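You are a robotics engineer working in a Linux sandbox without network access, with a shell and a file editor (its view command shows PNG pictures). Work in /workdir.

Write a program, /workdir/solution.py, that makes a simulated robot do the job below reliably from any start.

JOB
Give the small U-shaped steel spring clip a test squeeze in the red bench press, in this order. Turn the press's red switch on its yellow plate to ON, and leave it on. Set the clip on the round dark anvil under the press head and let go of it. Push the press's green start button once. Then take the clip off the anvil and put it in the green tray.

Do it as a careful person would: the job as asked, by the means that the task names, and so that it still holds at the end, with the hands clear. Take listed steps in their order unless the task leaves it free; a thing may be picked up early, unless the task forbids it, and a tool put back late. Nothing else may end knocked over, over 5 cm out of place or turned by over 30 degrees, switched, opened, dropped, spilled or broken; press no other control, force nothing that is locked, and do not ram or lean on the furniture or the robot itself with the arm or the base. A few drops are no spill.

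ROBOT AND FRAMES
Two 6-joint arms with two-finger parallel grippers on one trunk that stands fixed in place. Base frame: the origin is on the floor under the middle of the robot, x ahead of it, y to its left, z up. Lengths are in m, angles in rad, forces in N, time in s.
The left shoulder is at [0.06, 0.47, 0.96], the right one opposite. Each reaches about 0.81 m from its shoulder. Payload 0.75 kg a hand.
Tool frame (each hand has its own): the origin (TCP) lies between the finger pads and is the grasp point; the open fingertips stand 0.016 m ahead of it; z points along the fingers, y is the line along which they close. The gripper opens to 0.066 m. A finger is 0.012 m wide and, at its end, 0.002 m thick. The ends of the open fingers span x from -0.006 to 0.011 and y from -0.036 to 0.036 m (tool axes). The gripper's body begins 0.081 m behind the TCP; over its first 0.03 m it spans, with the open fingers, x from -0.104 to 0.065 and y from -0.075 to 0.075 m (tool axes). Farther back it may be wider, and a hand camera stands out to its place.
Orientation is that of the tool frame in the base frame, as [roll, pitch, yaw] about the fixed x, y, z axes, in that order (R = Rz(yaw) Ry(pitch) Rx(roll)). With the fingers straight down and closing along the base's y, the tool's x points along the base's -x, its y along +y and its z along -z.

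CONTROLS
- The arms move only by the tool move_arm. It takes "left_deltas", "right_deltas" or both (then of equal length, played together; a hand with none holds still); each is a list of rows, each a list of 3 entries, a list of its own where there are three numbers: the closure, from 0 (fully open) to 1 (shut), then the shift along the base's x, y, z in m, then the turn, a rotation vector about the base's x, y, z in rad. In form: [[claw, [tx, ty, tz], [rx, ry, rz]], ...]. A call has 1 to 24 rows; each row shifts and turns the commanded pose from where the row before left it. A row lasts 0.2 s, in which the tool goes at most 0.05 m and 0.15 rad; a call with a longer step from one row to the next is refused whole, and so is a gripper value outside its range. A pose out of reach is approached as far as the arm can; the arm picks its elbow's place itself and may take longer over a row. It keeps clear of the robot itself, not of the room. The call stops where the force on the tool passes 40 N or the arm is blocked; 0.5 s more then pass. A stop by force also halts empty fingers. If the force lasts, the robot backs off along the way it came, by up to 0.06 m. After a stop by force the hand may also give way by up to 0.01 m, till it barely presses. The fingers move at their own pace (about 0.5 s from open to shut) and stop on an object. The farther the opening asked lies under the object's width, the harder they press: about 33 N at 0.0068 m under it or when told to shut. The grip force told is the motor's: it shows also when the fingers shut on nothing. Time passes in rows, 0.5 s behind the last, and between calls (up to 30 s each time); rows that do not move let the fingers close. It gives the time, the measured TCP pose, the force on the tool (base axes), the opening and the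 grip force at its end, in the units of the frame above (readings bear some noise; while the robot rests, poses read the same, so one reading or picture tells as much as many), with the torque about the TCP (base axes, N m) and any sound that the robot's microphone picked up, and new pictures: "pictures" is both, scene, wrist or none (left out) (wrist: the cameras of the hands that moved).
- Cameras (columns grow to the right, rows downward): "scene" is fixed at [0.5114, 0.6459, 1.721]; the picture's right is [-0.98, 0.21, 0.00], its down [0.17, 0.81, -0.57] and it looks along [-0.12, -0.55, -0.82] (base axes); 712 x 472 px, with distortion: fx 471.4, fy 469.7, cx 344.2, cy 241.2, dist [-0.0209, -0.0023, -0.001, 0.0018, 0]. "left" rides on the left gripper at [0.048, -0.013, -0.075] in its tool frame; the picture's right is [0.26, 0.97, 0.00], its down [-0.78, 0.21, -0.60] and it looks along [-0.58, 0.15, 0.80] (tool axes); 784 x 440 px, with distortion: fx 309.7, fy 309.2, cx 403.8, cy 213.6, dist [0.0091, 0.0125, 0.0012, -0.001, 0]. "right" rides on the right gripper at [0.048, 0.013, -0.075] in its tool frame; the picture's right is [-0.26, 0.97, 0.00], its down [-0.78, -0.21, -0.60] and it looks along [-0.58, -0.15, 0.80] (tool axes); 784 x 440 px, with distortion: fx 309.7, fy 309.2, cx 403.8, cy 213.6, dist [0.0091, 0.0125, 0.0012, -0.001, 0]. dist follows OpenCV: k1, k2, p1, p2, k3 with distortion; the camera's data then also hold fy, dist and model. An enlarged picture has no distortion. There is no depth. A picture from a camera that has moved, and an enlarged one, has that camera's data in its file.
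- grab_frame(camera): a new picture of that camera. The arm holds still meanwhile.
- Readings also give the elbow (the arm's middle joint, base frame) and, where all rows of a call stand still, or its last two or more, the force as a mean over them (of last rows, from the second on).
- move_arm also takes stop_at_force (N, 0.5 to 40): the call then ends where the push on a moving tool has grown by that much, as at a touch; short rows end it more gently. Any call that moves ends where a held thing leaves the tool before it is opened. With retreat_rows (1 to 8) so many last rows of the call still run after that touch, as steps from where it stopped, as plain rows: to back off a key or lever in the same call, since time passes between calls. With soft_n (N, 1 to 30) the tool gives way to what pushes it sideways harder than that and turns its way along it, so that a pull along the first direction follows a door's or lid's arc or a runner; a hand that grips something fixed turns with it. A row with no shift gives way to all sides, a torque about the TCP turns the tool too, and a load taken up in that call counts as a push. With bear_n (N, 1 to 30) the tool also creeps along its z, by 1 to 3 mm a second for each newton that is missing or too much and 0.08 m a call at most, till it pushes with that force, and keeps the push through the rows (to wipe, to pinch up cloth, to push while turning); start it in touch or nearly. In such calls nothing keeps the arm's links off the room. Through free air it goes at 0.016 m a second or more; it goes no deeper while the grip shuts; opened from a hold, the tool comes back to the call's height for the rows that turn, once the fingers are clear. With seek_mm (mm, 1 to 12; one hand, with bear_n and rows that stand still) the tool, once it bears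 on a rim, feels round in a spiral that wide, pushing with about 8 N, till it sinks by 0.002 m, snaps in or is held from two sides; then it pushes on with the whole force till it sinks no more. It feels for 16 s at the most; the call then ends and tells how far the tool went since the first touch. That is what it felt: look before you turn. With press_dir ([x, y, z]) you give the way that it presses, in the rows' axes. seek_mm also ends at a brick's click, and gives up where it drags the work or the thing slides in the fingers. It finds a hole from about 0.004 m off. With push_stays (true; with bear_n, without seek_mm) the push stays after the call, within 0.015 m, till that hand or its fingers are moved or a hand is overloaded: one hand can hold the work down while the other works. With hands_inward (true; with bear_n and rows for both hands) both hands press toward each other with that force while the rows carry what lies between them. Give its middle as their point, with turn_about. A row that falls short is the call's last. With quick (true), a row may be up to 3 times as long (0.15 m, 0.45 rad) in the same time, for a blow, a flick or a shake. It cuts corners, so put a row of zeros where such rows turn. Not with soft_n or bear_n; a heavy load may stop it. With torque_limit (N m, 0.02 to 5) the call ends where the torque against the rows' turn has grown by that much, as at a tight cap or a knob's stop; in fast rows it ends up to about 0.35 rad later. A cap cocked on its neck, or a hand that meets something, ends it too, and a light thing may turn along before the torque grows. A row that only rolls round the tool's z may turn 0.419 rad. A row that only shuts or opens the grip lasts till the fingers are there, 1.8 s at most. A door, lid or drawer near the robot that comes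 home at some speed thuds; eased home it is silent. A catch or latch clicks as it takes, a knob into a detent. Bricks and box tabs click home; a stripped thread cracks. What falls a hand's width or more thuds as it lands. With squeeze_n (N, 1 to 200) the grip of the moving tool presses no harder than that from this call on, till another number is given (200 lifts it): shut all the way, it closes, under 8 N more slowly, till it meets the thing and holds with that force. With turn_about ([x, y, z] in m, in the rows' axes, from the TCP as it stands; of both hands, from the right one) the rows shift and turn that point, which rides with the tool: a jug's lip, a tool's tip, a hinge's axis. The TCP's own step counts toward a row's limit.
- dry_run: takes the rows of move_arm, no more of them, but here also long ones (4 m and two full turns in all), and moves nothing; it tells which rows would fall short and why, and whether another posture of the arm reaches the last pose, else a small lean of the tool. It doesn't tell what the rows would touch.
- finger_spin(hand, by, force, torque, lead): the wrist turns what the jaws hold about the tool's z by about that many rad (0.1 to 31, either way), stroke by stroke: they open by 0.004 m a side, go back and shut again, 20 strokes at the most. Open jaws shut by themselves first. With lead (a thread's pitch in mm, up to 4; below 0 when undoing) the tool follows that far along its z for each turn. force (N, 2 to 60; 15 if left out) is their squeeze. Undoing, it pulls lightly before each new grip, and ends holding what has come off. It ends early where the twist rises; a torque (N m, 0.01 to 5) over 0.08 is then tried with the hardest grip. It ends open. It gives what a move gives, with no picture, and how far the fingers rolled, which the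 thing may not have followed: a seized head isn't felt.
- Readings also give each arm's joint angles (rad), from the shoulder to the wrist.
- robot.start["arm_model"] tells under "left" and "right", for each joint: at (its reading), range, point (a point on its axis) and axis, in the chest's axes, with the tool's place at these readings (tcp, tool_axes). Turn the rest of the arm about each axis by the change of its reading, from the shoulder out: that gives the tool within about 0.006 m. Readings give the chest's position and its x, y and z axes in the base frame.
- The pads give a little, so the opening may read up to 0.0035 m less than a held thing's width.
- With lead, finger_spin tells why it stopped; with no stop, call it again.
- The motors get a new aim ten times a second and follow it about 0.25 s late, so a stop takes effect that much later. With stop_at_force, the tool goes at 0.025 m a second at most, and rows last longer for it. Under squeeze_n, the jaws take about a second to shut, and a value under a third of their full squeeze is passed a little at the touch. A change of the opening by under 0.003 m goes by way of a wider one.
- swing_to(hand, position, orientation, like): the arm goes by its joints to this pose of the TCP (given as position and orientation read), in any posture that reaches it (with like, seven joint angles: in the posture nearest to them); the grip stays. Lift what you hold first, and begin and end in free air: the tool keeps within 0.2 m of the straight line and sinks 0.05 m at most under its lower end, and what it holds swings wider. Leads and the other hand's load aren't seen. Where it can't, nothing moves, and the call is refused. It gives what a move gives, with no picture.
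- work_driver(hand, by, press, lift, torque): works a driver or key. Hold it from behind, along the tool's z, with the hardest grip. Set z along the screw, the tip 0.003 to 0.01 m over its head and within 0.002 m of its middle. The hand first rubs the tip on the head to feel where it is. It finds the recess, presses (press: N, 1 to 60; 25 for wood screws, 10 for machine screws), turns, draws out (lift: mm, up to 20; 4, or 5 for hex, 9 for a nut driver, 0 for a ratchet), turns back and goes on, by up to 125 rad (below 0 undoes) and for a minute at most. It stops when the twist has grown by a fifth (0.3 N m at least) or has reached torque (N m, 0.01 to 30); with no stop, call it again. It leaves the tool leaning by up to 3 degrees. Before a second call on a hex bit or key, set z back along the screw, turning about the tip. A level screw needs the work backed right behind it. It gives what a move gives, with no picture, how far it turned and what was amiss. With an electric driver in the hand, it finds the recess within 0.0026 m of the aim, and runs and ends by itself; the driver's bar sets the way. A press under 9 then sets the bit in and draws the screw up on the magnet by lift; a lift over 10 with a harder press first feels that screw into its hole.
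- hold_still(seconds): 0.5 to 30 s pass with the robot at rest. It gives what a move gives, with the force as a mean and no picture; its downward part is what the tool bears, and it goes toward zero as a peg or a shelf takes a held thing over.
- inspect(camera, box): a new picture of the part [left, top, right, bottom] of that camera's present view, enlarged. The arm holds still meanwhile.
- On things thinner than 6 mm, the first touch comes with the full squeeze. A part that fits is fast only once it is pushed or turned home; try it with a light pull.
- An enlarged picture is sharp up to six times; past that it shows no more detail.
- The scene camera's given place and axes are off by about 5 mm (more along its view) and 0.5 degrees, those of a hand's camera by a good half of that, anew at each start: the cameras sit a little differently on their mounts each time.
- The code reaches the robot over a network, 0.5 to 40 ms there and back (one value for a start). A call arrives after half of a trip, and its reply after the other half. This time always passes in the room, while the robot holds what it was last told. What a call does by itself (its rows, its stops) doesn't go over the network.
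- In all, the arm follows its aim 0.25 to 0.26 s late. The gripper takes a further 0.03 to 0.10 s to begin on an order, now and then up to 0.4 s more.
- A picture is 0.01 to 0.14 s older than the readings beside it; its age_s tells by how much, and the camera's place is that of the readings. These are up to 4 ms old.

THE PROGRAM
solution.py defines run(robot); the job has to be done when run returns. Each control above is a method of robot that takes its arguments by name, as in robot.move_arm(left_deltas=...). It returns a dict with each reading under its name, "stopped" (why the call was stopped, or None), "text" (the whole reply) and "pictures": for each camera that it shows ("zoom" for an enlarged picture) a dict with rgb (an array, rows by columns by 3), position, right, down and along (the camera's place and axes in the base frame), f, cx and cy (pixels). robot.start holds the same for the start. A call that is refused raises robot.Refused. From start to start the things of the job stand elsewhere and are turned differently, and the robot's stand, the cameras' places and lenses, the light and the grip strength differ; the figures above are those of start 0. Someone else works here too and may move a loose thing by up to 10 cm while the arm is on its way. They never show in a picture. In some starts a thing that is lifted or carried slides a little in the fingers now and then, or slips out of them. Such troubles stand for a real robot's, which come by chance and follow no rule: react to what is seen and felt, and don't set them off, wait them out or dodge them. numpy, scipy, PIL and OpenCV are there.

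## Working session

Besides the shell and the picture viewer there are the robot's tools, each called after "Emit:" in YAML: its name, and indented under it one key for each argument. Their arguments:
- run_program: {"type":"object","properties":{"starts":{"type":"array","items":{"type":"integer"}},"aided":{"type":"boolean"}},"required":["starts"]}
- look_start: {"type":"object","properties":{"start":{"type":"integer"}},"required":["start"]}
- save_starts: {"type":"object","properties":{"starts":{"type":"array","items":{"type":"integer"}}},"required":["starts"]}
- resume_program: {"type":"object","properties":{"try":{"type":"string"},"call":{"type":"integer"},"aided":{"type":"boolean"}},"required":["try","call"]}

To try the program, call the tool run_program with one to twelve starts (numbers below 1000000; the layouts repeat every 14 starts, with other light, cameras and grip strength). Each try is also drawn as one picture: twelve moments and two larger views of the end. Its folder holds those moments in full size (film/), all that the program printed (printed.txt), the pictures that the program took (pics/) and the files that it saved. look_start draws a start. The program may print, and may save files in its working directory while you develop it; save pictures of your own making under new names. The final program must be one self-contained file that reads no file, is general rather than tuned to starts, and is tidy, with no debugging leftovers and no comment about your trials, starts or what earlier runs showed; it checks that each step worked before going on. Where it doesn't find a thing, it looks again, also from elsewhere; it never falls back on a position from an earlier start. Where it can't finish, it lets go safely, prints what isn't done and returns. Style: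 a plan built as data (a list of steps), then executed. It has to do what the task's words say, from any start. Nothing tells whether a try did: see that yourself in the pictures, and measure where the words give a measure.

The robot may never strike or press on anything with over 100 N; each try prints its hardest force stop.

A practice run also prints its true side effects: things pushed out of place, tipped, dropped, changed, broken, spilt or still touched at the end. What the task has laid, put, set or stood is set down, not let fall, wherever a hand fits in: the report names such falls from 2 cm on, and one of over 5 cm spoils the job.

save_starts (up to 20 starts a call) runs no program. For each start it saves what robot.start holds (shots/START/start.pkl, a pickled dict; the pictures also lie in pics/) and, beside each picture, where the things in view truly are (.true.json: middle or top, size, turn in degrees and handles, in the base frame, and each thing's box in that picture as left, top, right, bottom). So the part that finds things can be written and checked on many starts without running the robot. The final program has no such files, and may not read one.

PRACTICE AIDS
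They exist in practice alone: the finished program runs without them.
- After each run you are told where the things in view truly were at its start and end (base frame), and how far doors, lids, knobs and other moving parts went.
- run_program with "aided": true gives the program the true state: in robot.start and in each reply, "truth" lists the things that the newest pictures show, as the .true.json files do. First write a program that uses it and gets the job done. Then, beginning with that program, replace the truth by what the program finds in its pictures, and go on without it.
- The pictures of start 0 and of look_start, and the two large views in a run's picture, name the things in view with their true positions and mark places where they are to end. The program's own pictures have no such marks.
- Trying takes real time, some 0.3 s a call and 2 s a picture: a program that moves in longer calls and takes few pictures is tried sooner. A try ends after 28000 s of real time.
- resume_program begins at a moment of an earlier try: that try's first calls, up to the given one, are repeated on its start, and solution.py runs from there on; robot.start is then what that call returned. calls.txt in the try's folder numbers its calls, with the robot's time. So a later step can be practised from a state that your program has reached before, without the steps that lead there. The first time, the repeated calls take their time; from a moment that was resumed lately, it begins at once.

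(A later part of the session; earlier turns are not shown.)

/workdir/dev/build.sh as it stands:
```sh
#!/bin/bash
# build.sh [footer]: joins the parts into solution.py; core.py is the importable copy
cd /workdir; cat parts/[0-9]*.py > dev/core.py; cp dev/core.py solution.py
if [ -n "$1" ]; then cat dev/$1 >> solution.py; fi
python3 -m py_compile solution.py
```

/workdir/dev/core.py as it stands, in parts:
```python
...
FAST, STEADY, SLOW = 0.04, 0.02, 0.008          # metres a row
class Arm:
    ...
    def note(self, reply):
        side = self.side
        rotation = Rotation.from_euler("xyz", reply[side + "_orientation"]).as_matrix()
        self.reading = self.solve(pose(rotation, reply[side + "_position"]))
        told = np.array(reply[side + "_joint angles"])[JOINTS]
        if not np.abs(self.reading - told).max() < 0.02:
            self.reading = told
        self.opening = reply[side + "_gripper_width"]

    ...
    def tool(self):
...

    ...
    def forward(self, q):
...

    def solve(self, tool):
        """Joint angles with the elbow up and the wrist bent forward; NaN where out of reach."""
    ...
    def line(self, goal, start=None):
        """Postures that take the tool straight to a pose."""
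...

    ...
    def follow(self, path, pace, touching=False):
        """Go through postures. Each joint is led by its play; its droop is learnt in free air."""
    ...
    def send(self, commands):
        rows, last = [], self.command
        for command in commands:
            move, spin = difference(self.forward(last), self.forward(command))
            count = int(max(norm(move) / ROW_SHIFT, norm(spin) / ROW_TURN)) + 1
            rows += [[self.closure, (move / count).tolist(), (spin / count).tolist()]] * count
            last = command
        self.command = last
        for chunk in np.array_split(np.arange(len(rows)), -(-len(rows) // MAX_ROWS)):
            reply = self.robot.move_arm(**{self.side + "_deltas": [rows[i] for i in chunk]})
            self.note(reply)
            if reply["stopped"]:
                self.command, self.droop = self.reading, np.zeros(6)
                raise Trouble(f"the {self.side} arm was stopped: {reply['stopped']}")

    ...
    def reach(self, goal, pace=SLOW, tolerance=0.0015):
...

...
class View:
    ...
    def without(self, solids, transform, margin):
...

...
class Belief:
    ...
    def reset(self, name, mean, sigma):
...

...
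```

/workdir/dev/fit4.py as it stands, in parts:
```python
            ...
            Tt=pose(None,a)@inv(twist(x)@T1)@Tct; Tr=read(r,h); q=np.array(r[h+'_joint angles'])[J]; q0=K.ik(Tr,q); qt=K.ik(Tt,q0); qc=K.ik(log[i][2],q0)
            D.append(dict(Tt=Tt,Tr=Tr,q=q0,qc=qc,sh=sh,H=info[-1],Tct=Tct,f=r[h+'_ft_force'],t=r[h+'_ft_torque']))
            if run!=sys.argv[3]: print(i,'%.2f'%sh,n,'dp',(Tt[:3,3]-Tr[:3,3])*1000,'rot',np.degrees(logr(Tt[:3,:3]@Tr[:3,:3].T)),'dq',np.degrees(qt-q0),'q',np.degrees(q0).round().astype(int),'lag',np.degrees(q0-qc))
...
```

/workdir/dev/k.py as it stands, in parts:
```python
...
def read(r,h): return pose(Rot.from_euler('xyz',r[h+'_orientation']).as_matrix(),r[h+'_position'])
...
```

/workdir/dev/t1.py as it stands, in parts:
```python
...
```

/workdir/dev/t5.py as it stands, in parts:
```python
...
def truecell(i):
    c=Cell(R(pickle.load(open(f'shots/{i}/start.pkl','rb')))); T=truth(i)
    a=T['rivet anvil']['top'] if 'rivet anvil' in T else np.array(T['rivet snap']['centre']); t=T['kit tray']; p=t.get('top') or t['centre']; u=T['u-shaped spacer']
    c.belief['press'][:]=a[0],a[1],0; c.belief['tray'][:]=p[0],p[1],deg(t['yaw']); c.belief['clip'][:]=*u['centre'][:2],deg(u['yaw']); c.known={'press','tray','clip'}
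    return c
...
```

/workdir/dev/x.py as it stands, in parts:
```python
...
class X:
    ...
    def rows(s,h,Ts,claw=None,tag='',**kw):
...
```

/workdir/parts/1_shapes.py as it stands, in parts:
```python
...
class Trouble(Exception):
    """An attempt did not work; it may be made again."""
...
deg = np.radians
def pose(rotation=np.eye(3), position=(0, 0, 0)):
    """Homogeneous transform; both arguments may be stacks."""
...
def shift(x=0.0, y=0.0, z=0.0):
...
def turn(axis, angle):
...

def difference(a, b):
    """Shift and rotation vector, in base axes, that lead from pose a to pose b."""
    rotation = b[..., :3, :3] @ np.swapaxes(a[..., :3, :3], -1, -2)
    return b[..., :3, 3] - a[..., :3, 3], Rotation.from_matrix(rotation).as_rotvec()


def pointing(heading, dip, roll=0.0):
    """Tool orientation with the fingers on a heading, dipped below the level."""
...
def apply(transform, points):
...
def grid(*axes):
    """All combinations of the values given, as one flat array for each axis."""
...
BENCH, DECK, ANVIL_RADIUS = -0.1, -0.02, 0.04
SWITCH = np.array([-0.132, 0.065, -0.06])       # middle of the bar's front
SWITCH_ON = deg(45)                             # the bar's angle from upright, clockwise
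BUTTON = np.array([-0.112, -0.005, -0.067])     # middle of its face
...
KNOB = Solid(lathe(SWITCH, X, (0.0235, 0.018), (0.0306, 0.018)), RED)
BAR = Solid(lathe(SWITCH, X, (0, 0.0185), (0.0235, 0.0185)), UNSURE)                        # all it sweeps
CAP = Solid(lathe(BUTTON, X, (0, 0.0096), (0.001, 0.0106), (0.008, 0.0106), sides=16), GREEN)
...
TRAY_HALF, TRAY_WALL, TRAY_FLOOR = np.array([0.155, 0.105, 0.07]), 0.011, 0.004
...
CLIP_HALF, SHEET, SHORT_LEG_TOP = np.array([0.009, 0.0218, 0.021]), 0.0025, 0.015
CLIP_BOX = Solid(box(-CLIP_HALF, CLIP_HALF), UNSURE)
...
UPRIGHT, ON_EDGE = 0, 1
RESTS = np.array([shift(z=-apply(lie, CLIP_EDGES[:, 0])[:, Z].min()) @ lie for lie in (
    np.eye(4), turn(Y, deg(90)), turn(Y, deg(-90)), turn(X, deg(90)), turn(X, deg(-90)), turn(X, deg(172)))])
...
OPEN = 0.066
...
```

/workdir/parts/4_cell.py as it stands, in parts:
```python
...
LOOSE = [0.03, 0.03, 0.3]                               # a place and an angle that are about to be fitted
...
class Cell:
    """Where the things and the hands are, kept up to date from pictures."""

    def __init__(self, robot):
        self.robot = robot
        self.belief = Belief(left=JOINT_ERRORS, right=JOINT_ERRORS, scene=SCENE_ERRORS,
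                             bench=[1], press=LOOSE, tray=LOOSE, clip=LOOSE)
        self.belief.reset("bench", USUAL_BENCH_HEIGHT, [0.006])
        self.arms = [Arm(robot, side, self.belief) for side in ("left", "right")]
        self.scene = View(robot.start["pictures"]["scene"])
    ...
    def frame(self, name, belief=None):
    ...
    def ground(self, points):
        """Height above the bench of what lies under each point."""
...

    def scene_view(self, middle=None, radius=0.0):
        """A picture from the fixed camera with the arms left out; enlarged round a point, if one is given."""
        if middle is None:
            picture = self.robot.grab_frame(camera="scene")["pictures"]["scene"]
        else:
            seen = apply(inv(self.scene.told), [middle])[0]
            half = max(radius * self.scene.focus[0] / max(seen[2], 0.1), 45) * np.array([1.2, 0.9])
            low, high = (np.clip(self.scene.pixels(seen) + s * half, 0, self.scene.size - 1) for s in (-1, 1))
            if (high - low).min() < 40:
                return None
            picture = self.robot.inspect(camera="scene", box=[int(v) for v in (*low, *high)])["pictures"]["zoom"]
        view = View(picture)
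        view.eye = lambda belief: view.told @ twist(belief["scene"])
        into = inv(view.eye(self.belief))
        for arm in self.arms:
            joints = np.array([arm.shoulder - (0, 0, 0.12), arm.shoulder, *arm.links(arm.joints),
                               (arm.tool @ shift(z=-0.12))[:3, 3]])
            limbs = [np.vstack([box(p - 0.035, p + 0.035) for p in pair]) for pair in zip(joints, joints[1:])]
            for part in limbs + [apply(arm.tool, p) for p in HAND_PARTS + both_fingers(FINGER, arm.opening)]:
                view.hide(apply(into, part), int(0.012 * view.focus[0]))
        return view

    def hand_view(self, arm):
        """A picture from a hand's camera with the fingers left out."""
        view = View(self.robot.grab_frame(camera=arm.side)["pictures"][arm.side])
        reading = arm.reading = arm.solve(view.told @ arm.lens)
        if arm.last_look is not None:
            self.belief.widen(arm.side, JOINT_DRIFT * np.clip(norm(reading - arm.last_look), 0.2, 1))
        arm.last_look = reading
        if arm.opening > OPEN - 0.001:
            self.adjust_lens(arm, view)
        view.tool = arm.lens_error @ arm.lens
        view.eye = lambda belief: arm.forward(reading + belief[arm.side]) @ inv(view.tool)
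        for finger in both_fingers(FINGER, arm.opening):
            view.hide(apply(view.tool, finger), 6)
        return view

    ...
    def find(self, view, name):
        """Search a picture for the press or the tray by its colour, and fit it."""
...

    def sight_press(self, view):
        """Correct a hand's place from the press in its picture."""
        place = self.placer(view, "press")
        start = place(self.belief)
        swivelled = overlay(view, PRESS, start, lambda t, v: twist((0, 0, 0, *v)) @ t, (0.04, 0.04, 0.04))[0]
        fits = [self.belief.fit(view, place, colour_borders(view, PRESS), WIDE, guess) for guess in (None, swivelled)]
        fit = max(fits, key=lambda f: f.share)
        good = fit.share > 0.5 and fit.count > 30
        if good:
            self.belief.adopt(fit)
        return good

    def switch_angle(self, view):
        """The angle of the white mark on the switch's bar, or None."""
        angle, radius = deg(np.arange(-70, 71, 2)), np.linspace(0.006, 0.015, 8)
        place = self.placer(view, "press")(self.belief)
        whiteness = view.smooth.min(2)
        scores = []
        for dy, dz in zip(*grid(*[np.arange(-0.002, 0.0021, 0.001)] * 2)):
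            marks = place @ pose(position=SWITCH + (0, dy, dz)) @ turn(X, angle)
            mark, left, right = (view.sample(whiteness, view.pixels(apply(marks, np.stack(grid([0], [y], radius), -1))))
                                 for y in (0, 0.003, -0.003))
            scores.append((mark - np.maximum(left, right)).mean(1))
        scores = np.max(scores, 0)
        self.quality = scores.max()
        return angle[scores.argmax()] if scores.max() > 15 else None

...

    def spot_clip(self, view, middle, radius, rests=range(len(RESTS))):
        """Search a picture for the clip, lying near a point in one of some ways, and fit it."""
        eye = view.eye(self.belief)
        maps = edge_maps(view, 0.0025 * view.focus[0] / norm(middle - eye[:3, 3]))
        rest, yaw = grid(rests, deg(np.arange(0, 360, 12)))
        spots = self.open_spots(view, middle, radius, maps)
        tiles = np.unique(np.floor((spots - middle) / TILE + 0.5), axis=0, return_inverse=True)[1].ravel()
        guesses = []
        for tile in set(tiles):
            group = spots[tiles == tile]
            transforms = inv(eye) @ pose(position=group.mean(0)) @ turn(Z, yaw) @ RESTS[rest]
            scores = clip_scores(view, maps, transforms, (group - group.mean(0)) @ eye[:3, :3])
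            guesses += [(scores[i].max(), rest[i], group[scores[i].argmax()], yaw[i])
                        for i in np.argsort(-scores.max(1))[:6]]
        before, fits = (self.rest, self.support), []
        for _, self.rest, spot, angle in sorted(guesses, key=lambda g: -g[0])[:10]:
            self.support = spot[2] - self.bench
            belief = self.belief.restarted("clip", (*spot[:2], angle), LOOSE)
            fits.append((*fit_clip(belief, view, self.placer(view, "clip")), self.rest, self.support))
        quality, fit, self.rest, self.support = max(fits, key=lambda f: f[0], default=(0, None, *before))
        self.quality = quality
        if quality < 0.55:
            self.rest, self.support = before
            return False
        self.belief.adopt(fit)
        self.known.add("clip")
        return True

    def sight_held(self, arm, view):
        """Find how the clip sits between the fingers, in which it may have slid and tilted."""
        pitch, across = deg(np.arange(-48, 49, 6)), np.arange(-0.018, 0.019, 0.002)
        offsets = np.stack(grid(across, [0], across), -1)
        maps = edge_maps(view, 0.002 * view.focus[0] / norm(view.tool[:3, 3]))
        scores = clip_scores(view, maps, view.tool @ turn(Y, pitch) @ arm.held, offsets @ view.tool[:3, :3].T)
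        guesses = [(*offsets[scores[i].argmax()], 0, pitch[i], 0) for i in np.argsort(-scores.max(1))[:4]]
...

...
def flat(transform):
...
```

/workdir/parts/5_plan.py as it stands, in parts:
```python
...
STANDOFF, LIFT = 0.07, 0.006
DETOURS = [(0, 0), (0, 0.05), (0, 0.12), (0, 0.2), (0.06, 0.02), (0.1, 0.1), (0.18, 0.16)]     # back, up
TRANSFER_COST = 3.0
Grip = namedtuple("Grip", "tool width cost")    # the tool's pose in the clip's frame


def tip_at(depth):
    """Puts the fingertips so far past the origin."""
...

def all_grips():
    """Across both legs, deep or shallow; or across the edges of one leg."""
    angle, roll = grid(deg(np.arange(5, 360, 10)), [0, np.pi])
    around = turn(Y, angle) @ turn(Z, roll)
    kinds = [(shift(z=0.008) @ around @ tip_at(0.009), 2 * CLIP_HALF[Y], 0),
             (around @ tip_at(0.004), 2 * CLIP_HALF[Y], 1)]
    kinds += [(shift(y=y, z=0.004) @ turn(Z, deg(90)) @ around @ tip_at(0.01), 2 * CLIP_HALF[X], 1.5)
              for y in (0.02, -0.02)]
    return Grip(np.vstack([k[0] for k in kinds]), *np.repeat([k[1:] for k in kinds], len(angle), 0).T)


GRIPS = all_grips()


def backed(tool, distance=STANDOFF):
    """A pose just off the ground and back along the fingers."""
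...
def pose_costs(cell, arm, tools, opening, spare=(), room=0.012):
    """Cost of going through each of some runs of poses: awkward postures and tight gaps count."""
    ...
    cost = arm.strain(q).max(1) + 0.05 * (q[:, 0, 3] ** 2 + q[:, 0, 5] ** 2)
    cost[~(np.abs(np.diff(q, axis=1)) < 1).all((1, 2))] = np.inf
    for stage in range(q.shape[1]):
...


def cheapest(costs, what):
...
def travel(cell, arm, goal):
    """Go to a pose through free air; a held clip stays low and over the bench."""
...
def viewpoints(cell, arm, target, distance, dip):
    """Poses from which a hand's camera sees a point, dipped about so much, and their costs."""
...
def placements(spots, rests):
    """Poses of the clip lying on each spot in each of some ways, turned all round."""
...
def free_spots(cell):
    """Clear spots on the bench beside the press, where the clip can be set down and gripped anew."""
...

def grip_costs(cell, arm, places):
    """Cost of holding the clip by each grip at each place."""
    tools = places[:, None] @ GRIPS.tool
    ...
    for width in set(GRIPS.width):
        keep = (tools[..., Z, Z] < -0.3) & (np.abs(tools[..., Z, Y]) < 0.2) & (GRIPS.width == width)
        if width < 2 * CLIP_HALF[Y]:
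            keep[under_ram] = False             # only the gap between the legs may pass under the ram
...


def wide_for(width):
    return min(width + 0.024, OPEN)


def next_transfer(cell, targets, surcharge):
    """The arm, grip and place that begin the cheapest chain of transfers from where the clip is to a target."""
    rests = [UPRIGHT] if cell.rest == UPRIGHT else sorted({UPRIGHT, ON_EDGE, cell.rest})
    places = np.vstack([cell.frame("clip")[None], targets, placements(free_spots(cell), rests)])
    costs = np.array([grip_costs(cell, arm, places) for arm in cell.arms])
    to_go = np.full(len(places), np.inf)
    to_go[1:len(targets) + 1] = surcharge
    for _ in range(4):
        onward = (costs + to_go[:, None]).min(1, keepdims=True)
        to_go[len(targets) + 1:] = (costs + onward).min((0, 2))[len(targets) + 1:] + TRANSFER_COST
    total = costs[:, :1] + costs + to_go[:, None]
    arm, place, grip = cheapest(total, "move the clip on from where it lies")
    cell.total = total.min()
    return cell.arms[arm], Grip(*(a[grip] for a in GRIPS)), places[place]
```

```bash
cd /workdir; python3 - <<'E'
p='parts/5_plan.py'; s=open(p).read()
a=s.index("def all_grips"); b=s.index("GRIPS = all_grips()")
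s=s[:a]+'''def all_grips():
    """Across both legs, deep or shallow; across the edges of one leg; or on the faces of one leg."""
    angle, roll = grid(deg(np.arange(5, 360, 10)), [0, np.pi])
    around = turn(Y, angle) @ turn(Z, roll)
    kinds = [(shift(z=0.008) @ around @ tip_at(0.008), SPAN, 0), (around @ tip_at(0.004), SPAN, 1)]
    for leg in np.array([1, -1]) * (SPAN - SHEET) / 2:
        kinds += [(shift(y=leg, z=0.004) @ turn(Z, deg(90)) @ around @ tip_at(0.01), 2 * CLIP_HALF[X], 2),
                  (shift(y=leg, z=0.007) @ around @ tip_at(0.008), SHEET, 4)]
    grips = Grip(np.vstack([k[0] for k in kinds]), *np.repeat([k[1:] for k in kinds], len(angle), 0).T)
    through_base = (grips.width == SHEET) & (grips.tool[:, Z, Z] > 0.3)
    return Grip(*(a[~through_base] for a in grips))


'''+s[b:]
s=s.replace("TRANSFER_COST = 3.0\n","TRANSFER_COST = 3.0\nSPAN = 2 * CLIP_HALF[Y]\n")
s=s.replace("if width < 2 * CLIP_HALF[Y]:","if width < SPAN:")
s=s.replace("def grip_costs(cell, arm, places):\n    \"\"\"Cost of holding the clip by each grip at each place.\"\"\"","def grip_costs(cell, arm, places, wanted=True):\n    \"\"\"Cost of holding the clip by each wanted grip at each place.\"\"\"")
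s=s.replace("& (GRIPS.width == width)\n","& (GRIPS.width == width) & wanted\n")
a=s.index("def next_transfer")
s=s[:a]+'''def next_transfer(cell, targets, surcharge):
    """The arm, grip and place that begin the cheapest chain of transfers from where the clip is to a target."""
    ends = np.vstack([cell.frame("clip")[None], targets])
    end_costs = [grip_costs(cell, arm, ends) for arm in cell.arms]
    for thorough in (False, True):
        rests = {UPRIGHT, cell.rest, ON_EDGE} if thorough else {UPRIGHT}
        stops = placements(free_spots(cell), sorted(rests))
        costs = np.array([np.vstack([c, grip_costs(cell, arm, stops, thorough | np.isfinite(c).any(0))])
                          for arm, c in zip(cell.arms, end_costs)])
        to_go = np.r_[np.inf, surcharge + np.zeros(len(targets)), np.full(len(stops), np.inf)]
        for _ in range(4):
            onward = (costs + to_go[:, None]).min(1, keepdims=True)
            to_go[len(ends):] = (costs + onward).min((0, 2))[len(ends):] + TRANSFER_COST
        total = costs[:, :1] + costs + to_go[:, None]
        if np.isfinite(total).any():
            break
    arm, place, grip = cheapest(total, "move the clip on from where it lies")
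    cell.total = total.min()
    return cell.arms[arm], Grip(*(a[grip] for a in GRIPS)), np.vstack([ends, stops])[place]


'''
s=s.replace("return min(width + 0.024, OPEN)","return min(width + 0.0225, OPEN)")
open(p,'w').write(s)
E
cat > parts/6_job.py <<'E'
# ---------------------------------------------------------------- the job

class Job:
    """The steps. Each looks at how things stand, so it can be made again after trouble."""

    def __init__(self, robot):
        self.robot, self.cell = robot, Cell(robot)
        self.sighted = set()                    # arms whose errors have been measured

    # Moving about and looking

    def park(self, arm):
        goal = pose(position=arm.shoulder + (0.18, 0, 0.21)) @ pointing(0, deg(90))
        if norm(difference(arm.tool, goal)[0]) > 0.06:
            travel(self.cell, arm, goal)

    def engage(self, arm):
        """Clear the other arm away, and measure this one's errors before it goes near anything."""
        for other in self.cell.arms:
            if other is not arm:
                self.park(other)
        if arm not in self.sighted:
            front = apply(self.cell.frame("press"), [(-0.05, 0, 0)])[0]
            if not any(self.cell.sight_press(view) for view in self.look_round(arm, front, 0.22, deg(50), 3)):
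                raise Trouble(f"the {arm.side} hand's camera does not find the press")
            self.sighted.add(arm)

    def look_round(self, arm, target, distance, dip, count):
        """Pictures of a point from several sides."""
        tools, cost = viewpoints(self.cell, arm, target, distance, dip)
        eyes = (tools @ inv(arm.lens))[:, :3, 3]
        for _ in range(count):
            if np.isfinite(cost).any():
                best = np.argmin(cost)
                travel(self.cell, arm, tools[best])
                yield self.cell.hand_view(arm)
                cost[norm(eyes - eyes[best], axis=1) < 0.1] = np.inf

    def look_at_press(self, arm):
        view = self.cell.hand_view(arm)
        if not self.cell.sight_press(view):
            raise Trouble("the press is not seen where it should be")
        return view

    def best_run(self, runs, surcharge, opening, spare, what):
        """The arm and the run of poses, given in the press's frame, that cost least."""
        costs = [pose_costs(self.cell, arm, self.cell.frame("press") @ runs, opening, spare) + surcharge
                 for arm in self.cell.arms]
        arm, best = cheapest(costs, what)
        return self.cell.arms[arm], runs[best]

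    def locate_clip(self):
        """Look for the clip, first where it was last, with the fixed camera and then with those on the hands."""
        cell = self.cell
        areas = apply(cell.frame("press"), np.stack(grid([-0.06, 0.16], np.arange(-0.22, 0.7, 0.22), [BENCH]), -1))
        last = cell.frame("clip")[:3, 3] if cell.belief["clip"].any() else apply(cell.frame("press"), [(-0.06, 0.25, BENCH)])[0]
        areas = [last, *areas[np.argsort(norm(areas - last, axis=1))]]
        cell.known.discard("clip")
        for arm in cell.arms:
            self.park(arm)
        cell.find(cell.scene_view(), "tray")
        for area in areas:
            view = cell.scene_view(area, 0.15)
            if view and cell.spot_clip(view, area, 0.125):
                view = cell.scene_view(cell.frame("clip")[:3, 3], 0.05)
                if view and cell.spot_clip(view, cell.frame("clip")[:3, 3], 0.012):
                    return
                cell.known.discard("clip")
        for area in areas:
            arm = min(cell.arms, key=lambda a: viewpoints(cell, a, area, 0.2, deg(70))[1].min())
            self.engage(arm)
            for view in self.look_round(arm, area, 0.2, deg(70), 1):
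                cell.sight_press(view)
                if cell.spot_clip(view, area, 0.125):
                    return
        raise Trouble("the clip is not to be seen")

    # Handling the clip

    def pick(self, arm, grip):
        cell = self.cell
        self.engage(arm)
        planned = cell.frame("clip")
        travel(cell, arm, backed(planned @ grip.tool))
        for distance in (0.035, None):
            view = cell.hand_view(arm)
            cell.sight_press(view)
            if not cell.spot_clip(view, cell.frame("clip")[:3, 3], 0.024, [cell.rest]):
                cell.known.discard("clip")
                raise Trouble("the clip is no longer where it was")
            move, spin = difference(planned, cell.frame("clip"))
            goal = cell.frame("clip") @ grip.tool
            runs = np.array([[goal, backed(goal, 0.035)]])
            if norm(spin) > 0.35 or np.isinf(pose_costs(cell, arm, runs, wide_for(grip.width), [CLIP_BOX], 0.006)):
                raise Trouble("the clip lies otherwise than was thought")
            if distance:
                arm.reach(backed(goal, distance))
        if wide_for(grip.width) < OPEN:
            arm.grip(wide_for(grip.width))
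        arm.reach(goal)
        seat = inv(grip.tool) @ inv(cell.frame("clip")) @ arm.tool
        arm.grip(0)
        if not -0.0045 < arm.opening - grip.width < 0.003:
            raise Trouble("the fingers missed the clip")
        arm.held = inv(grip.tool @ shift(seat[X, 3], 0, seat[Z, 3]) @ turn(Y, seat[X, Z]))
        cell.known.discard("clip")
        arm.follow(arm.line(backed(goal, 0)), SLOW)
        arm.follow(arm.line(backed(goal)), SLOW)

    def put(self, arm, place, width):
        """Set the held clip down; the place is a function, as every look moves what is known."""
        cell = self.cell
        travel(cell, arm, backed(place() @ inv(arm.held)))
        for distance in (0.025, 0):
            view = cell.hand_view(arm)
            cell.sight_held(arm, view)
            cell.sight_press(view.without([CLIP_BOX], view.tool @ arm.held, 4))
            goal = place() @ inv(arm.held)
            arm.reach(backed(goal, distance))
        arm.follow(arm.line(shift(z=-0.001) @ goal), SLOW, touching=True)
        cell.expect_clip(place())
        arm.held = None
        arm.grip(wide_for(width))
        arm.follow(arm.line(backed(arm.tool, 0.03)), SLOW)
        arm.follow(arm.line(backed(goal)), SLOW)
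        arm.grip(OPEN)
        view = cell.hand_view(arm)
        cell.sight_press(view)
        if not cell.spot_clip(view, cell.frame("clip")[:3, 3], 0.024, [cell.rest]):
            raise Trouble("the clip does not stand where it was set down")

    def bring(self, name, targets, surcharge, arrived):
        """Move the clip, in as many transfers as it takes, to one of some poses in a thing's frame."""
        cell = self.cell
        for _ in range(6):
            if "clip" not in cell.known:
                self.locate_clip()
            if arrived():
                return
            arm, grip, place = next_transfer(cell, cell.frame(name) @ targets, surcharge)
            anchor = "tray" if cell.ground(place[None, :3, 3])[0] == TRAY_FLOOR else "press"
            local = inv(cell.frame(anchor)) @ place
            self.pick(arm, grip)
            self.put(arm, lambda: cell.frame(anchor) @ local, grip.width)
        raise Trouble("the clip does not get there")

    # The steps

    def survey(self):
        cell = self.cell
        cell.find(cell.scene_view(), "press")
        for arm in cell.arms:
            self.park(arm)
        view = cell.scene_view()
        for name in ("press", "tray"):
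            if not cell.find(view, name):
                raise Trouble(f"the {name} is not to be seen")
        self.locate_clip()

    def switch_on(self):
        cell = self.cell
        first, dip, roll = grid(deg([-45, -35, -25]), deg(np.arange(35, 66, 5)), [0, np.pi])
        angles = np.linspace(first, SWITCH_ON + deg(6), 9).T
        sweeps = (pose(position=SWITCH + (0.013, 0, 0)) @ turn(X, angles) @ (pointing(0, dip, roll) @ tip_at(0.004))[:, None])
        runs = np.concatenate([sweeps[:, :1] @ shift(z=-STANDOFF), sweeps, sweeps[:, -1:] @ shift(z=-STANDOFF)], 1)
        arm, run = self.best_run(runs, 3 * (first - first.min()) + dip, 0.03, [BAR, KNOB], "turn the switch")
        self.engage(arm)
        travel(cell, arm, cell.frame("press") @ run[0])
        angle = cell.switch_angle(self.look_at_press(arm))
        if angle is not None and angle > SWITCH_ON - deg(8):
            return
        arm.reach(cell.frame("press") @ run[1] @ shift(z=-0.04))
        self.look_at_press(arm)
        arm.grip(0.03)
        arm.reach(cell.frame("press") @ run[1])
        arm.grip(0)
        if not 0.004 < arm.opening < 0.018:
            raise Trouble("the fingers missed the switch")
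        arm.follow(arm.solve(cell.frame("press") @ run[1:-1]), SLOW * 1.5, touching=True)
        arm.grip(0.03)
        arm.follow(arm.line(cell.frame("press") @ run[-1]), SLOW)
        arm.grip(OPEN)
        angle = cell.switch_angle(self.look_at_press(arm))
        if angle is None or angle < SWITCH_ON - deg(8):
            raise Trouble("the switch is not seen at ON")

    def load(self):
        def on_anvil():
            return self.cell.rest == UPRIGHT and norm(self.cell.local("press", [self.cell.frame("clip")[:3, 3]])[0, :2]) < 0.007
        targets = placements(np.zeros((1, 3)), [UPRIGHT])
        self.bring("press", targets, np.abs(targets[:, Y, X]), on_anvil)

    def start_press(self):
        cell = self.cell
        heading, dip, roll = grid(deg(np.arange(-30, 31, 10)), deg([25, 30, 35, 40]), [0, np.pi])
        touch = pose(position=BUTTON) @ pointing(heading, dip, roll) @ tip_at(0)
        runs = np.stack([touch @ shift(z=-STANDOFF), shift(x=-0.012) @ touch, touch], 1)
        arm, run = self.best_run(runs, 3 * heading ** 2 + dip, 0, [CAP], "push the button")
        self.engage(arm)
        travel(cell, arm, cell.frame("press") @ run[0])
        self.look_at_press(arm)
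        arm.reach(cell.frame("press") @ run[2] @ shift(z=-0.035))
        self.look_at_press(arm)
        arm.grip(0)
        arm.reach(cell.frame("press") @ run[1])
        arm.follow(arm.line(cell.frame("press") @ shift(x=0.014) @ run[2]), SLOW, touching=True)
        arm.follow(arm.line(cell.frame("press") @ run[1]), SLOW)
        arm.follow(arm.line(cell.frame("press") @ run[0]), SLOW)
        arm.grip(OPEN)
        self.look_at_press(arm)

    def unload(self):
        def in_tray():
            return self.cell.support < 0.01 and (np.abs(self.cell.local("tray", [self.cell.frame("clip")[:3, 3]])[0, :2]) < TRAY_HALF[:2] - TRAY_WALL).all()
        spots = np.stack(grid([-0.08, -0.04, 0, 0.04, 0.08], [-0.035, 0, 0.035], [TRAY_FLOOR]), -1)
        targets = placements(spots, [UPRIGHT])
        self.bring("tray", targets, 5 * norm(targets[:, :2, 3], axis=1), in_tray)

    def clear_hands(self):
        for arm in self.cell.arms:
            self.park(arm)

    def recover(self):
        """Let go of whatever the fingers hold, and draw back."""
        for arm in self.cell.arms:
            arm.held = None
            if arm.closure:
                arm.grip(OPEN)


PLAN = [("find the press, the tray and the clip", Job.survey),
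        ("turn the switch to ON", Job.switch_on),
        ("set the clip on the anvil", Job.load),
        ("push the start button", Job.start_press),
        ("put the clip in the tray", Job.unload),
        ("clear the hands", Job.clear_hands)]


def run(robot):
    job = Job(robot)
    for number, (name, step) in enumerate(PLAN):
        for _ in range(3):
            try:
                step(job)
                break
            except Trouble as trouble:
                print(f"Trouble, trying to {name}: {trouble}.")
                job.recover()
        else:
            print("Not done:", "; ".join(name for name, _ in PLAN[number:]))
            return
    print("Done.")
E
python3 - <<'E'
p='/workdir/parts/4_cell.py'; s=open(p).read()
s=s.replace('''    def sight_held(''','''    def expect_clip(self, place):
        self.rest = np.argmax(RESTS[:, Z, :3] @ place[Z, :3])
        foot = place @ inv(RESTS[self.rest])
        self.support = self.ground(foot[None, :3, 3])[0]
        self.belief.reset("clip", flat(foot), LOOSE)

    def sight_held(''')
open(p,'w').write(s)
E
cat > dev/foot.py <<'E'


# ==== development footer
import sys as _sys
_sys.path.insert(0, "/workdir/dev")
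import spy as _spy
_run = run
def run(robot):
    _spy.go(globals(), _run, robot)
E
cat > dev/spy.py <<'E'
"""Development logging: writes log.txt and log.pkl (pictures, state, truth) into the run folder."""
import pickle,time,copy,traceback,numpy as np
def go(G,run,robot):
    np.set_printoptions(precision=1,suppress=True,linewidth=200)
    f=open('log.txt','w'); t0=time.time(); S=dict(n=0,pic=0,truth={},last=None,clock=0,job=None); recs=[]
    def L(*a): print('%4.0f c%-3d %5.1f'%(time.time()-t0,S['n'],S['clock']),*a,file=f); f.flush()
    def note(r):
        for t in r.get('truth') or []: S['truth'][t['name']]=t
        S['clock']=r.get('clock',S['clock'])
    note(robot.start)
    class Proxy:
        start=robot.start; Refused=robot.Refused
        def __getattr__(s,name):
            def call(**k):
                r=getattr(robot,name)(**k); S['n']+=1; note(r)
                if r.get('pictures'): S['pic']+=1; S['last']=list(r['pictures'].values())[0]
                if name in('move_arm','hold_still'):
                    extra={k2:v for k2,v in r.items() if not k2.startswith(('left_','right_','chest')) and k2 not in('clock','text','truth','pictures') and v}
                    h='left' if 'left_deltas' in k else 'right'; rows=k.get(h+'_deltas',[])
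                    L('    ',name,h[0],len(rows),'claw %.2f'%(rows[-1][0] if rows else 0),'w %.1f'%(1e3*r[h+'_gripper_width']),'F',np.array(r[h+'_ft_force']),extra or '')
                return r
            return call
    Cell,Job,Arm=G['Cell'],G['Job'],G['Arm']
    def state(c): return dict(mean=c.belief.mean.copy(),cov=c.belief.cov.copy(),known=set(c.known),rest=c.rest,support=c.support,arms=[{k:copy.copy(getattr(a,k)) for k in('reading','opening','held','lens','lens_error')} for a in c.arms])
    def cliperr(c):
        t=S['truth'].get('u-shaped spacer'); a=S['truth'].get('rivet anvil')
        if not t or not a or 'top' not in a: return 'at %s'%(c.frame('clip')[:3,3]*1e3)
        e=c.local('press',[c.frame('clip')[:3,3]])[0]-(np.array(t['centre'])-a['top'])
        return 'err %s yaw %.1f (true %s %s tilt %s)'%(e*1e3,(np.degrees(c.belief['clip'][2]-c.belief['press'][2])-t['yaw']+180)%360-180,(np.array(t['centre'])-a['top'])*1e3,t['yaw'],t.get('tilt'))
    def wrap(cls,name,after,before=None):
        if not hasattr(cls,name) and not (isinstance(cls,dict) and name in cls): return
        fn=cls[name] if isinstance(cls,dict) else getattr(cls,name)
        def w(*a,**k):
            pre=before(*a,**k) if before else None; t=time.time()
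            r=fn(*a,**k)
            if after: after(r,pre,time.time()-t,*a,**k)
            return r
        if isinstance(cls,dict): cls[name]=w
        else: setattr(cls,name,w)
    def viewed(r,pre,t,c,*a,**k):
        if r is not None: r.pic=S['last']; r.no=S['pic']; r.side=a[0].side if a and hasattr(a[0],'side') else None; r.truth=copy.deepcopy(S['truth'])
    wrap(Cell,'scene_view',viewed); wrap(Cell,'hand_view',viewed)
    def rec(kind,view,pre,args,res): recs.append(dict(kind=kind,pic=view.pic,no=view.no,side=view.side,state=pre,args=args,res=res,truth=view.truth,hidden=np.packbits(view.hidden)))
    wrap(Cell,'find',lambda r,pre,t,c,v,n:(rec('find',v,pre,n,r),L('find',n,'#%d'%v.no,r,c.belief[n]*[1e3,1e3,57.3],'t%.1f'%t)),lambda c,*a:state(c))
    last={}
    wrap(G['Belief'],'fit',lambda r,*a,**k:last.setdefault('fits',[]).append(r))
    def sp(r,pre,t,c,v):
        rec('press',v,pre,None,r); arm=[a for a in c.arms if a.side==v.side][0]; b=copy.copy(c.belief); b.mean=pre['mean']
        rel=lambda b:(np.linalg.inv(c.frame('press',b))@arm.forward(arm.reading+b[arm.side]))
        m,s=G['difference'](rel(b),rel(c.belief))
        L('press #%d'%v.no,r,['%.2f/%d'%(x.share,x.count) for x in last['fits'][-2:]],'moved',m*1e3,np.degrees(s),'dq',np.degrees(c.belief[arm.side]),'lens',arm.lens_error[:3,3]*1e3,'t%.1f'%t)
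    wrap(Cell,'sight_press',sp,lambda c,*a:state(c))
    wrap(Cell,'spot_clip',lambda r,pre,t,c,v,*a,**k:(rec('clip',v,pre,a,r),L('clip #%d'%v.no,v.side,r,'q %.2f'%getattr(c,'quality',-1),'rest',c.rest,cliperr(c) if r else '','t%.1f'%t)),lambda c,*a,**k:state(c))
    def sh(r,pre,t,c,arm,v):
        rec('held',v,pre,None,r); h=pre['arms'][c.arms.index(arm)]['held']; m,s=G['difference'](h,arm.held); L('held #%d'%v.no,r,'q %.2f'%getattr(c,'quality',-1),'slid',m*1e3,np.degrees(s),'t%.1f'%t)
    wrap(Cell,'sight_held',sh,lambda c,*a:state(c))
    wrap(Cell,'switch_angle',lambda r,pre,t,c,v:(rec('switch',v,pre,None,r),L('switch #%d'%v.no,None if r is None else round(np.degrees(r)),'q %.0f'%getattr(c,'quality',-1),'true',S['truth'].get('rivet press power switch',{}).get('now'))),lambda c,*a:state(c))
    def d(arm,T): return '(%.2f,%.2f,%.2f) h%.0f d%.0f q%s'%(*T[:3,3],np.degrees(np.arctan2(T[1,2],T[0,2])),np.degrees(np.arcsin(-T[2,2])),np.degrees(arm.solve(T)).round().astype(int))
    wrap(G,'next_transfer',lambda r,pre,t,c,*a:L('PLAN',r[0].side,'w%.0f'%(r[1].width*1e3),d(r[0],c.frame('clip')@r[1].tool),'->',d(r[0],r[2]@r[1].tool),'tot %.1f t%.1f'%(getattr(c,'total',-1),t)))
    wrap(G,'travel',None,lambda c,arm,goal,*a,**k:L('travel',arm.side,d(arm,goal)))
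    def st(r,pre,t,arm,goal,*a):
        m,s=G['difference'](arm.tool,goal); L('  settled',m*1e3,np.degrees(s))
    wrap(Arm,'settle',st)
    for n in('pick','put','locate_clip','recover'): wrap(Job,n,None,lambda *a,n=n,**k:L('==',n))
    for i,step in enumerate(G['PLAN']):
        def w(job,*a,fn=step[1],name=step[0]):
            L('=====',name); return fn(job,*a)
        G['PLAN'][i]=(step[0],w,*step[2:])
    def pr(*a): L('PRINT',*a); print(*a)
    G['print']=pr
    try: run(Proxy())
    except Exception: L(traceback.format_exc()); print(traceback.format_exc()[-600:])
    finally:
        L('end'); pickle.dump(dict(start=robot.start,recs=recs),open('log.pkl','wb'))
E
dev/build.sh foot.py; export OMP_NUM_THREADS=1; python3 dev/t5.py 0 7 12 5
```

```text
start 0 [ 51. -17.] 6
   l w44 k0.0 (0.45,0.05) h -83 d 75 U s0.0 c24 -> (0.39,0.03) h  -0 d 75 U s0.0 c24 tot 4.7 t 4.0
   r w44 k0.0 (0.38,0.03) h  -0 d 25 U s0.0 c12 -> (0.51,-0.18) h  90 d 25 U s0.0 c12 tot 1.4 t 4.3
   r w44 k0.0 (0.51,-0.18) h  90 d 25 U s0.0 c12 -> (0.38,0.03) h  -0 d 25 U s0.0 c12 tot 4.7 t 7.9
   l w44 k0.0 (0.39,0.03) h  -0 d 65 U s0.0 c24 -> (0.67,0.29) h -15 d 65 U s0.0 c28 tot 0.3 t 10.2
start 7 [ 51. -22.] 6
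   l w18 k2.0 (0.54,-0.05) h -20 d 35 U s0.2 c14 -> (0.40,0.00) h-105 d 35 U s0.0 c19 tot 7.5 t 0.8
   r w44 k0.0 (0.38,-0.02) h -15 d 25 U s0.0 c12 -> (0.51,-0.23) h  90 d 25 U s0.0 c12 tot 1.4 t 3.7
   r w44 k0.0 (0.51,-0.23) h  90 d 25 U s0.0 c12 -> (0.38,-0.02) h -15 d 25 U s0.0 c12 tot 4.7 t 6.5
   l w44 k0.0 (0.39,-0.02) h -15 d 65 U s0.0 c24 -> (0.63,0.26) h -60 d 65 U s0.0 c28 tot 0.3 t 8.8
start 12 [ 51. -22.] 3
   l w2 k4.0 (0.49,-0.05) h -50 d 55 U s0.1 c21 -> (0.38,-0.04) h -15 d 55 U s0.0 c23 tot 8.9 t 0.6
   r w44 k0.0 (0.38,-0.02) h -15 d 25 U s0.0 c12 -> (0.51,-0.23) h  90 d 25 U s0.0 c12 tot 1.4 t 2.9
   r w44 k0.0 (0.51,-0.23) h  90 d 25 U s0.0 c12 -> (0.38,-0.02) h -15 d 25 U s0.0 c12 tot 4.7 t 5.8
   l w44 k0.0 (0.39,-0.02) h -15 d 65 U s0.0 c24 -> (0.57,0.18) h -30 d 65 U s0.0 c28 tot 0.3 t 7.1
start 5 [ 61. -22.] 6
   l w44 k0.0 (0.53,0.15) h-107 d 55 U s0.0 c24 -> (0.49,0.04) h  15 d 55 U s0.0 c24 tot 5.0 t 1.6
   r w44 k0.0 (0.48,0.04) h  15 d 25 U s0.0 c12 -> (0.61,-0.23) h  90 d 25 U s0.0 c12 tot 1.4 t 1.8
   r w44 k0.0 (0.61,-0.23) h  90 d 25 U s0.0 c12 -> (0.48,0.10) h  30 d 25 U s0.2 c12 tot 7.6 t 0.9
   l w44 k0.0 (0.48,0.10) h  30 d 65 F s0.0 c24 -> (0.70,0.29) h -30 d 65 F s1.1 c 7 tot 3.1 t 2.1
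```

Emit:
run_program:
  starts: [0]
  aided: true

```text
start 0: the program ran to its end; ended at 14 s after 10 calls; force stops 0; side effects: none; picture: runs/007_start0/film.png
truly, at the start (base frame, m): rivet press power switch middle [0.397, -0.105, 0.9], turned to 0.0 degrees (shut 0.0, open 90.0); u-shaped spacer middle [0.445, 0.052, 0.881], turned 97.0 degrees; rivet anvil top [0.51, -0.17, 0.96], turned -90.0 degrees; rivet press start button middle [0.403, -0.175, 0.893], slid to -0.0 (shut 0.0, open 0.004); kit tray top [0.636, 0.287, 0.864], turned 101.0 degrees; rivet snap middle [0.51, -0.17, 1.101], slid to 0.0 (shut 0.0, open 0.054)
truly, at the end (base frame, m): rivet press power switch middle [0.397, -0.105, 0.9], turned to 0.0 degrees (shut 0.0, open 90.0); u-shaped spacer middle [0.445, 0.052, 0.881], turned 97.0 degrees; rivet anvil top [0.51, -0.17, 0.96], turned -90.0 degrees; rivet press start button middle [0.403, -0.175, 0.893], slid to -0.0 (shut 0.0, open 0.004); kit tray top [0.636, 0.287, 0.864], turned 101.0 degrees; rivet snap middle [0.51, -0.17, 1.101], slid to 0.0 (shut 0.0, open 0.054)
truly, parts that move: rivet press power switch turns from 0 (shut) to 90 (open) degrees: 0 at the start, 0 to 0 on the way, 0 at the end; rivet press start button slides from 0 (shut) to 4 (open) mm: -0 at the start, -0 to -0 on the way, -0 at the end; rivet snap slides from 0 (shut) to 54 (open) mm: 0 at the start, 0 to 0 on the way, 0 at the end
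/workdir/dev/spy.py:58: RuntimeWarning: invalid value encountered in cast
  def d(arm,T): return '(%.2f,%.2f,%.2f) h%.0f d%.0f q%s'%(*T[:3,3],np.degrees(np.arctan2(T[1,2],T[0,2])),np.degrees(np.arcsin(-T[2,2])),np.degrees(arm.solve(T)).round().astype(int))
Trouble, trying to turn the switch to ON: a pose is out of reach.
Trouble, trying to turn the switch to ON: a pose is out of reach.
Trouble, trying to turn the switch to ON: a pose is out of reach.
Not done: turn the switch to ON; set the clip on the anvil; push the start button; put the clip in the tray; clear the hands
```

```bash
cd /workdir; cat runs/007_start0/log.txt
```

```text
   0 c0     0.0 ===== find the press, the tray and the clip
   3 c1     0.0 find press #1 True [ 508.7 -176.1    0.4] t0.6
   3 c1     0.0 travel left (0.24,0.47,1.17) h0 d90 q[  0 -29  96   0 113   0]
   8 c2     4.5      move_arm l 14 claw 0.00 w 66.1 F [8.2 0.1 8.5] {"left joints allow a turn about the tool's z of": [2.967, -2.967]}
   9 c3     5.3      move_arm l 1 claw 0.00 w 66.1 F [ 8.5  0.8 10.6] {"left joints allow a turn about the tool's z of": [2.967, -2.967]}
   9 c3     5.3   settled [-0.1 -1.1  0.9] [-0.5  0.6 -0.4]
   9 c3     5.3 travel right (0.24,-0.47,1.17) h0 d90 q[  0 -29  96   0 113   0]
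  10 c4     6.3      move_arm r 2 claw 0.00 w 66.0 F [ 8.1 12.   7.1] {"right joints allow a turn about the tool's z of": [1.92, -4.014]}
  14 c5     8.9      move_arm r 10 claw 0.00 w 66.0 F [8.1 0.8 7.5] {"right joints allow a turn about the tool's z of": [2.967, -2.967]}
  15 c6     9.6      move_arm r 1 claw 0.00 w 66.0 F [ 8.  -1.1 11.3] {"right joints allow a turn about the tool's z of": [2.967, -2.967]}
  15 c6     9.6   settled [-1.6  2.4  0. ] [0.2 0.6 0.6]
  18 c7     9.6 find press #2 True [ 508.9 -175.1    0.4] t0.7
  18 c7     9.6 find tray #2 True [633.1 285.5 -78.3] t0.5
  18 c7     9.6 == locate_clip
  22 c8     9.6 find tray #3 True [632.7 284.4 -78.3] t0.5
  26 c9     9.6 clip #4 None True q 0.76 rest 0 err [0.1 3.6 0. ] yaw 0.4 (true [-65. 222. -79.] 97.0 tilt 0) t2.5
  30 c10    9.6 clip #5 None True q 0.82 rest 0 err [0.2 3.6 0. ] yaw 0.4 (true [-65. 222. -79.] 97.0 tilt 0) t0.4
  30 c10    9.6 ===== turn the switch to ON
  30 c10    9.6 travel right (0.46,0.04,1.02) h-90 d20 q[                  60 -9223372036854775808 -9223372036854775808 -9223372036854775808 -9223372036854775808 -9223372036854775808]
  30 c10    9.6 PRINT Trouble, trying to turn the switch to ON: a pose is out of reach.
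  30 c10    9.6 == recover
  30 c10    9.6 ===== turn the switch to ON
  30 c10    9.6 travel right (0.46,0.04,1.02) h-90 d20 q[                  60 -9223372036854775808 -9223372036854775808 -9223372036854775808 -9223372036854775808 -9223372036854775808]
  30 c10    9.6 PRINT Trouble, trying to turn the switch to ON: a pose is out of reach.
  30 c10    9.6 == recover
  30 c10    9.6 ===== turn the switch to ON
  30 c10    9.6 travel right (0.46,0.04,1.02) h-90 d20 q[                  60 -9223372036854775808 -9223372036854775808 -9223372036854775808 -9223372036854775808 -9223372036854775808]
  30 c10    9.6 PRINT Trouble, trying to turn the switch to ON: a pose is out of reach.
  30 c10    9.6 == recover
  30 c10    9.6 PRINT Not done: turn the switch to ON; set the clip on the anvil; push the start button; put the clip in the tray; clear the hands
  30 c10    9.6 end
```

```bash
cd /workdir; python3 - <<'E'
p='parts/5_plan.py'; s=open(p).read()
s=s.replace("    cost[~(np.abs(np.diff(q, axis=1)) < 1).all((1, 2))] = np.inf","    cost[np.isnan(cost) | (np.abs(np.diff(q, axis=1)) > 1).any((1, 2))] = np.inf")
open(p,'w').write(s)
p='dev/spy.py'; s=open(p).read()
s=s.replace("'left_','right_','chest'","'left','right','chest'")
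open(p,'w').write(s)
E
dev/build.sh foot.py
```

```text
(no output)
```

Emit:
run_program:
  starts: [0]
  aided: true

```text
start 0: the program ran to its end; ended at 100 s after 61 calls; force stops 3, the hardest at 44 N; side effects: none; picture: runs/008_start0/film.png
truly, at the start (base frame, m): rivet press power switch middle [0.397, -0.105, 0.9], turned to 0.0 degrees (shut 0.0, open 90.0); u-shaped spacer middle [0.445, 0.052, 0.881], turned 97.0 degrees; rivet anvil top [0.51, -0.17, 0.96], turned -90.0 degrees; rivet press start button middle [0.403, -0.175, 0.893], slid to -0.0 (shut 0.0, open 0.004); kit tray top [0.636, 0.287, 0.864], turned 101.0 degrees; rivet snap middle [0.51, -0.17, 1.101], slid to 0.0 (shut 0.0, open 0.054)
truly, at the end (base frame, m): rivet press power switch middle [0.397, -0.105, 0.9], turned to 90.0 degrees (shut 0.0, open 90.0); u-shaped spacer middle [0.445, 0.052, 0.881], turned 97.0 degrees; rivet anvil top [0.51, -0.17, 0.96], turned -90.0 degrees; rivet press start button middle [0.403, -0.175, 0.893], slid to -0.0 (shut 0.0, open 0.004); kit tray top [0.636, 0.287, 0.864], turned 101.0 degrees; hinge leaves drawer middle [0.488, -0.1, 0.701], slid to 0.0 (shut 0.0, open 0.368); rivet snap middle [0.51, -0.17, 1.101], slid to 0.0 (shut 0.0, open 0.054); u bolts drawer middle [0.488, -0.1, 0.537], slid to 0.0 (shut 0.0, open 0.368)
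truly, parts that move: rivet press power switch turns from 0 (shut) to 90 (open) degrees: 0 at the start, 0 to 90 on the way, 90 at the end; rivet press start button slides from 0 (shut) to 4 (open) mm: -0 at the start, -0 to -0 on the way, -0 at the end; rivet snap slides from 0 (shut) to 54 (open) mm: 0 at the start, 0 to 0 on the way, 0 at the end; hinge leaves drawer slides from 0 (shut) to 368 (open) mm: 0 at the start, 0 to 0 on the way, 0 at the end; u bolts drawer slides from 0 (shut) to 368 (open) mm: 0 at the start, 0 to 0 on the way, 0 at the end
Trouble, trying to turn the switch to ON: the right arm was stopped: stopped in row 21 (right hand): the force on the tool passed its limit at 40 N (the readings are from after the stop); the commanded pose is now the measured one.
Trouble, trying to turn the switch to ON: the right arm was stopped: stopped in row 3 (right hand): the force on the tool passed its limit at 44 N (the readings are from after the stop); the commanded pose is now the measured one.
Trouble, trying to turn the switch to ON: the right arm was stopped: stopped in row 3 (right hand): the force on the tool passed its limit at 40 N (the readings are from after the stop); the commanded pose is now the measured one.
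Not done: turn the switch to ON; set the clip on the anvil; push the start button; put the clip in the tray; clear the hands
```

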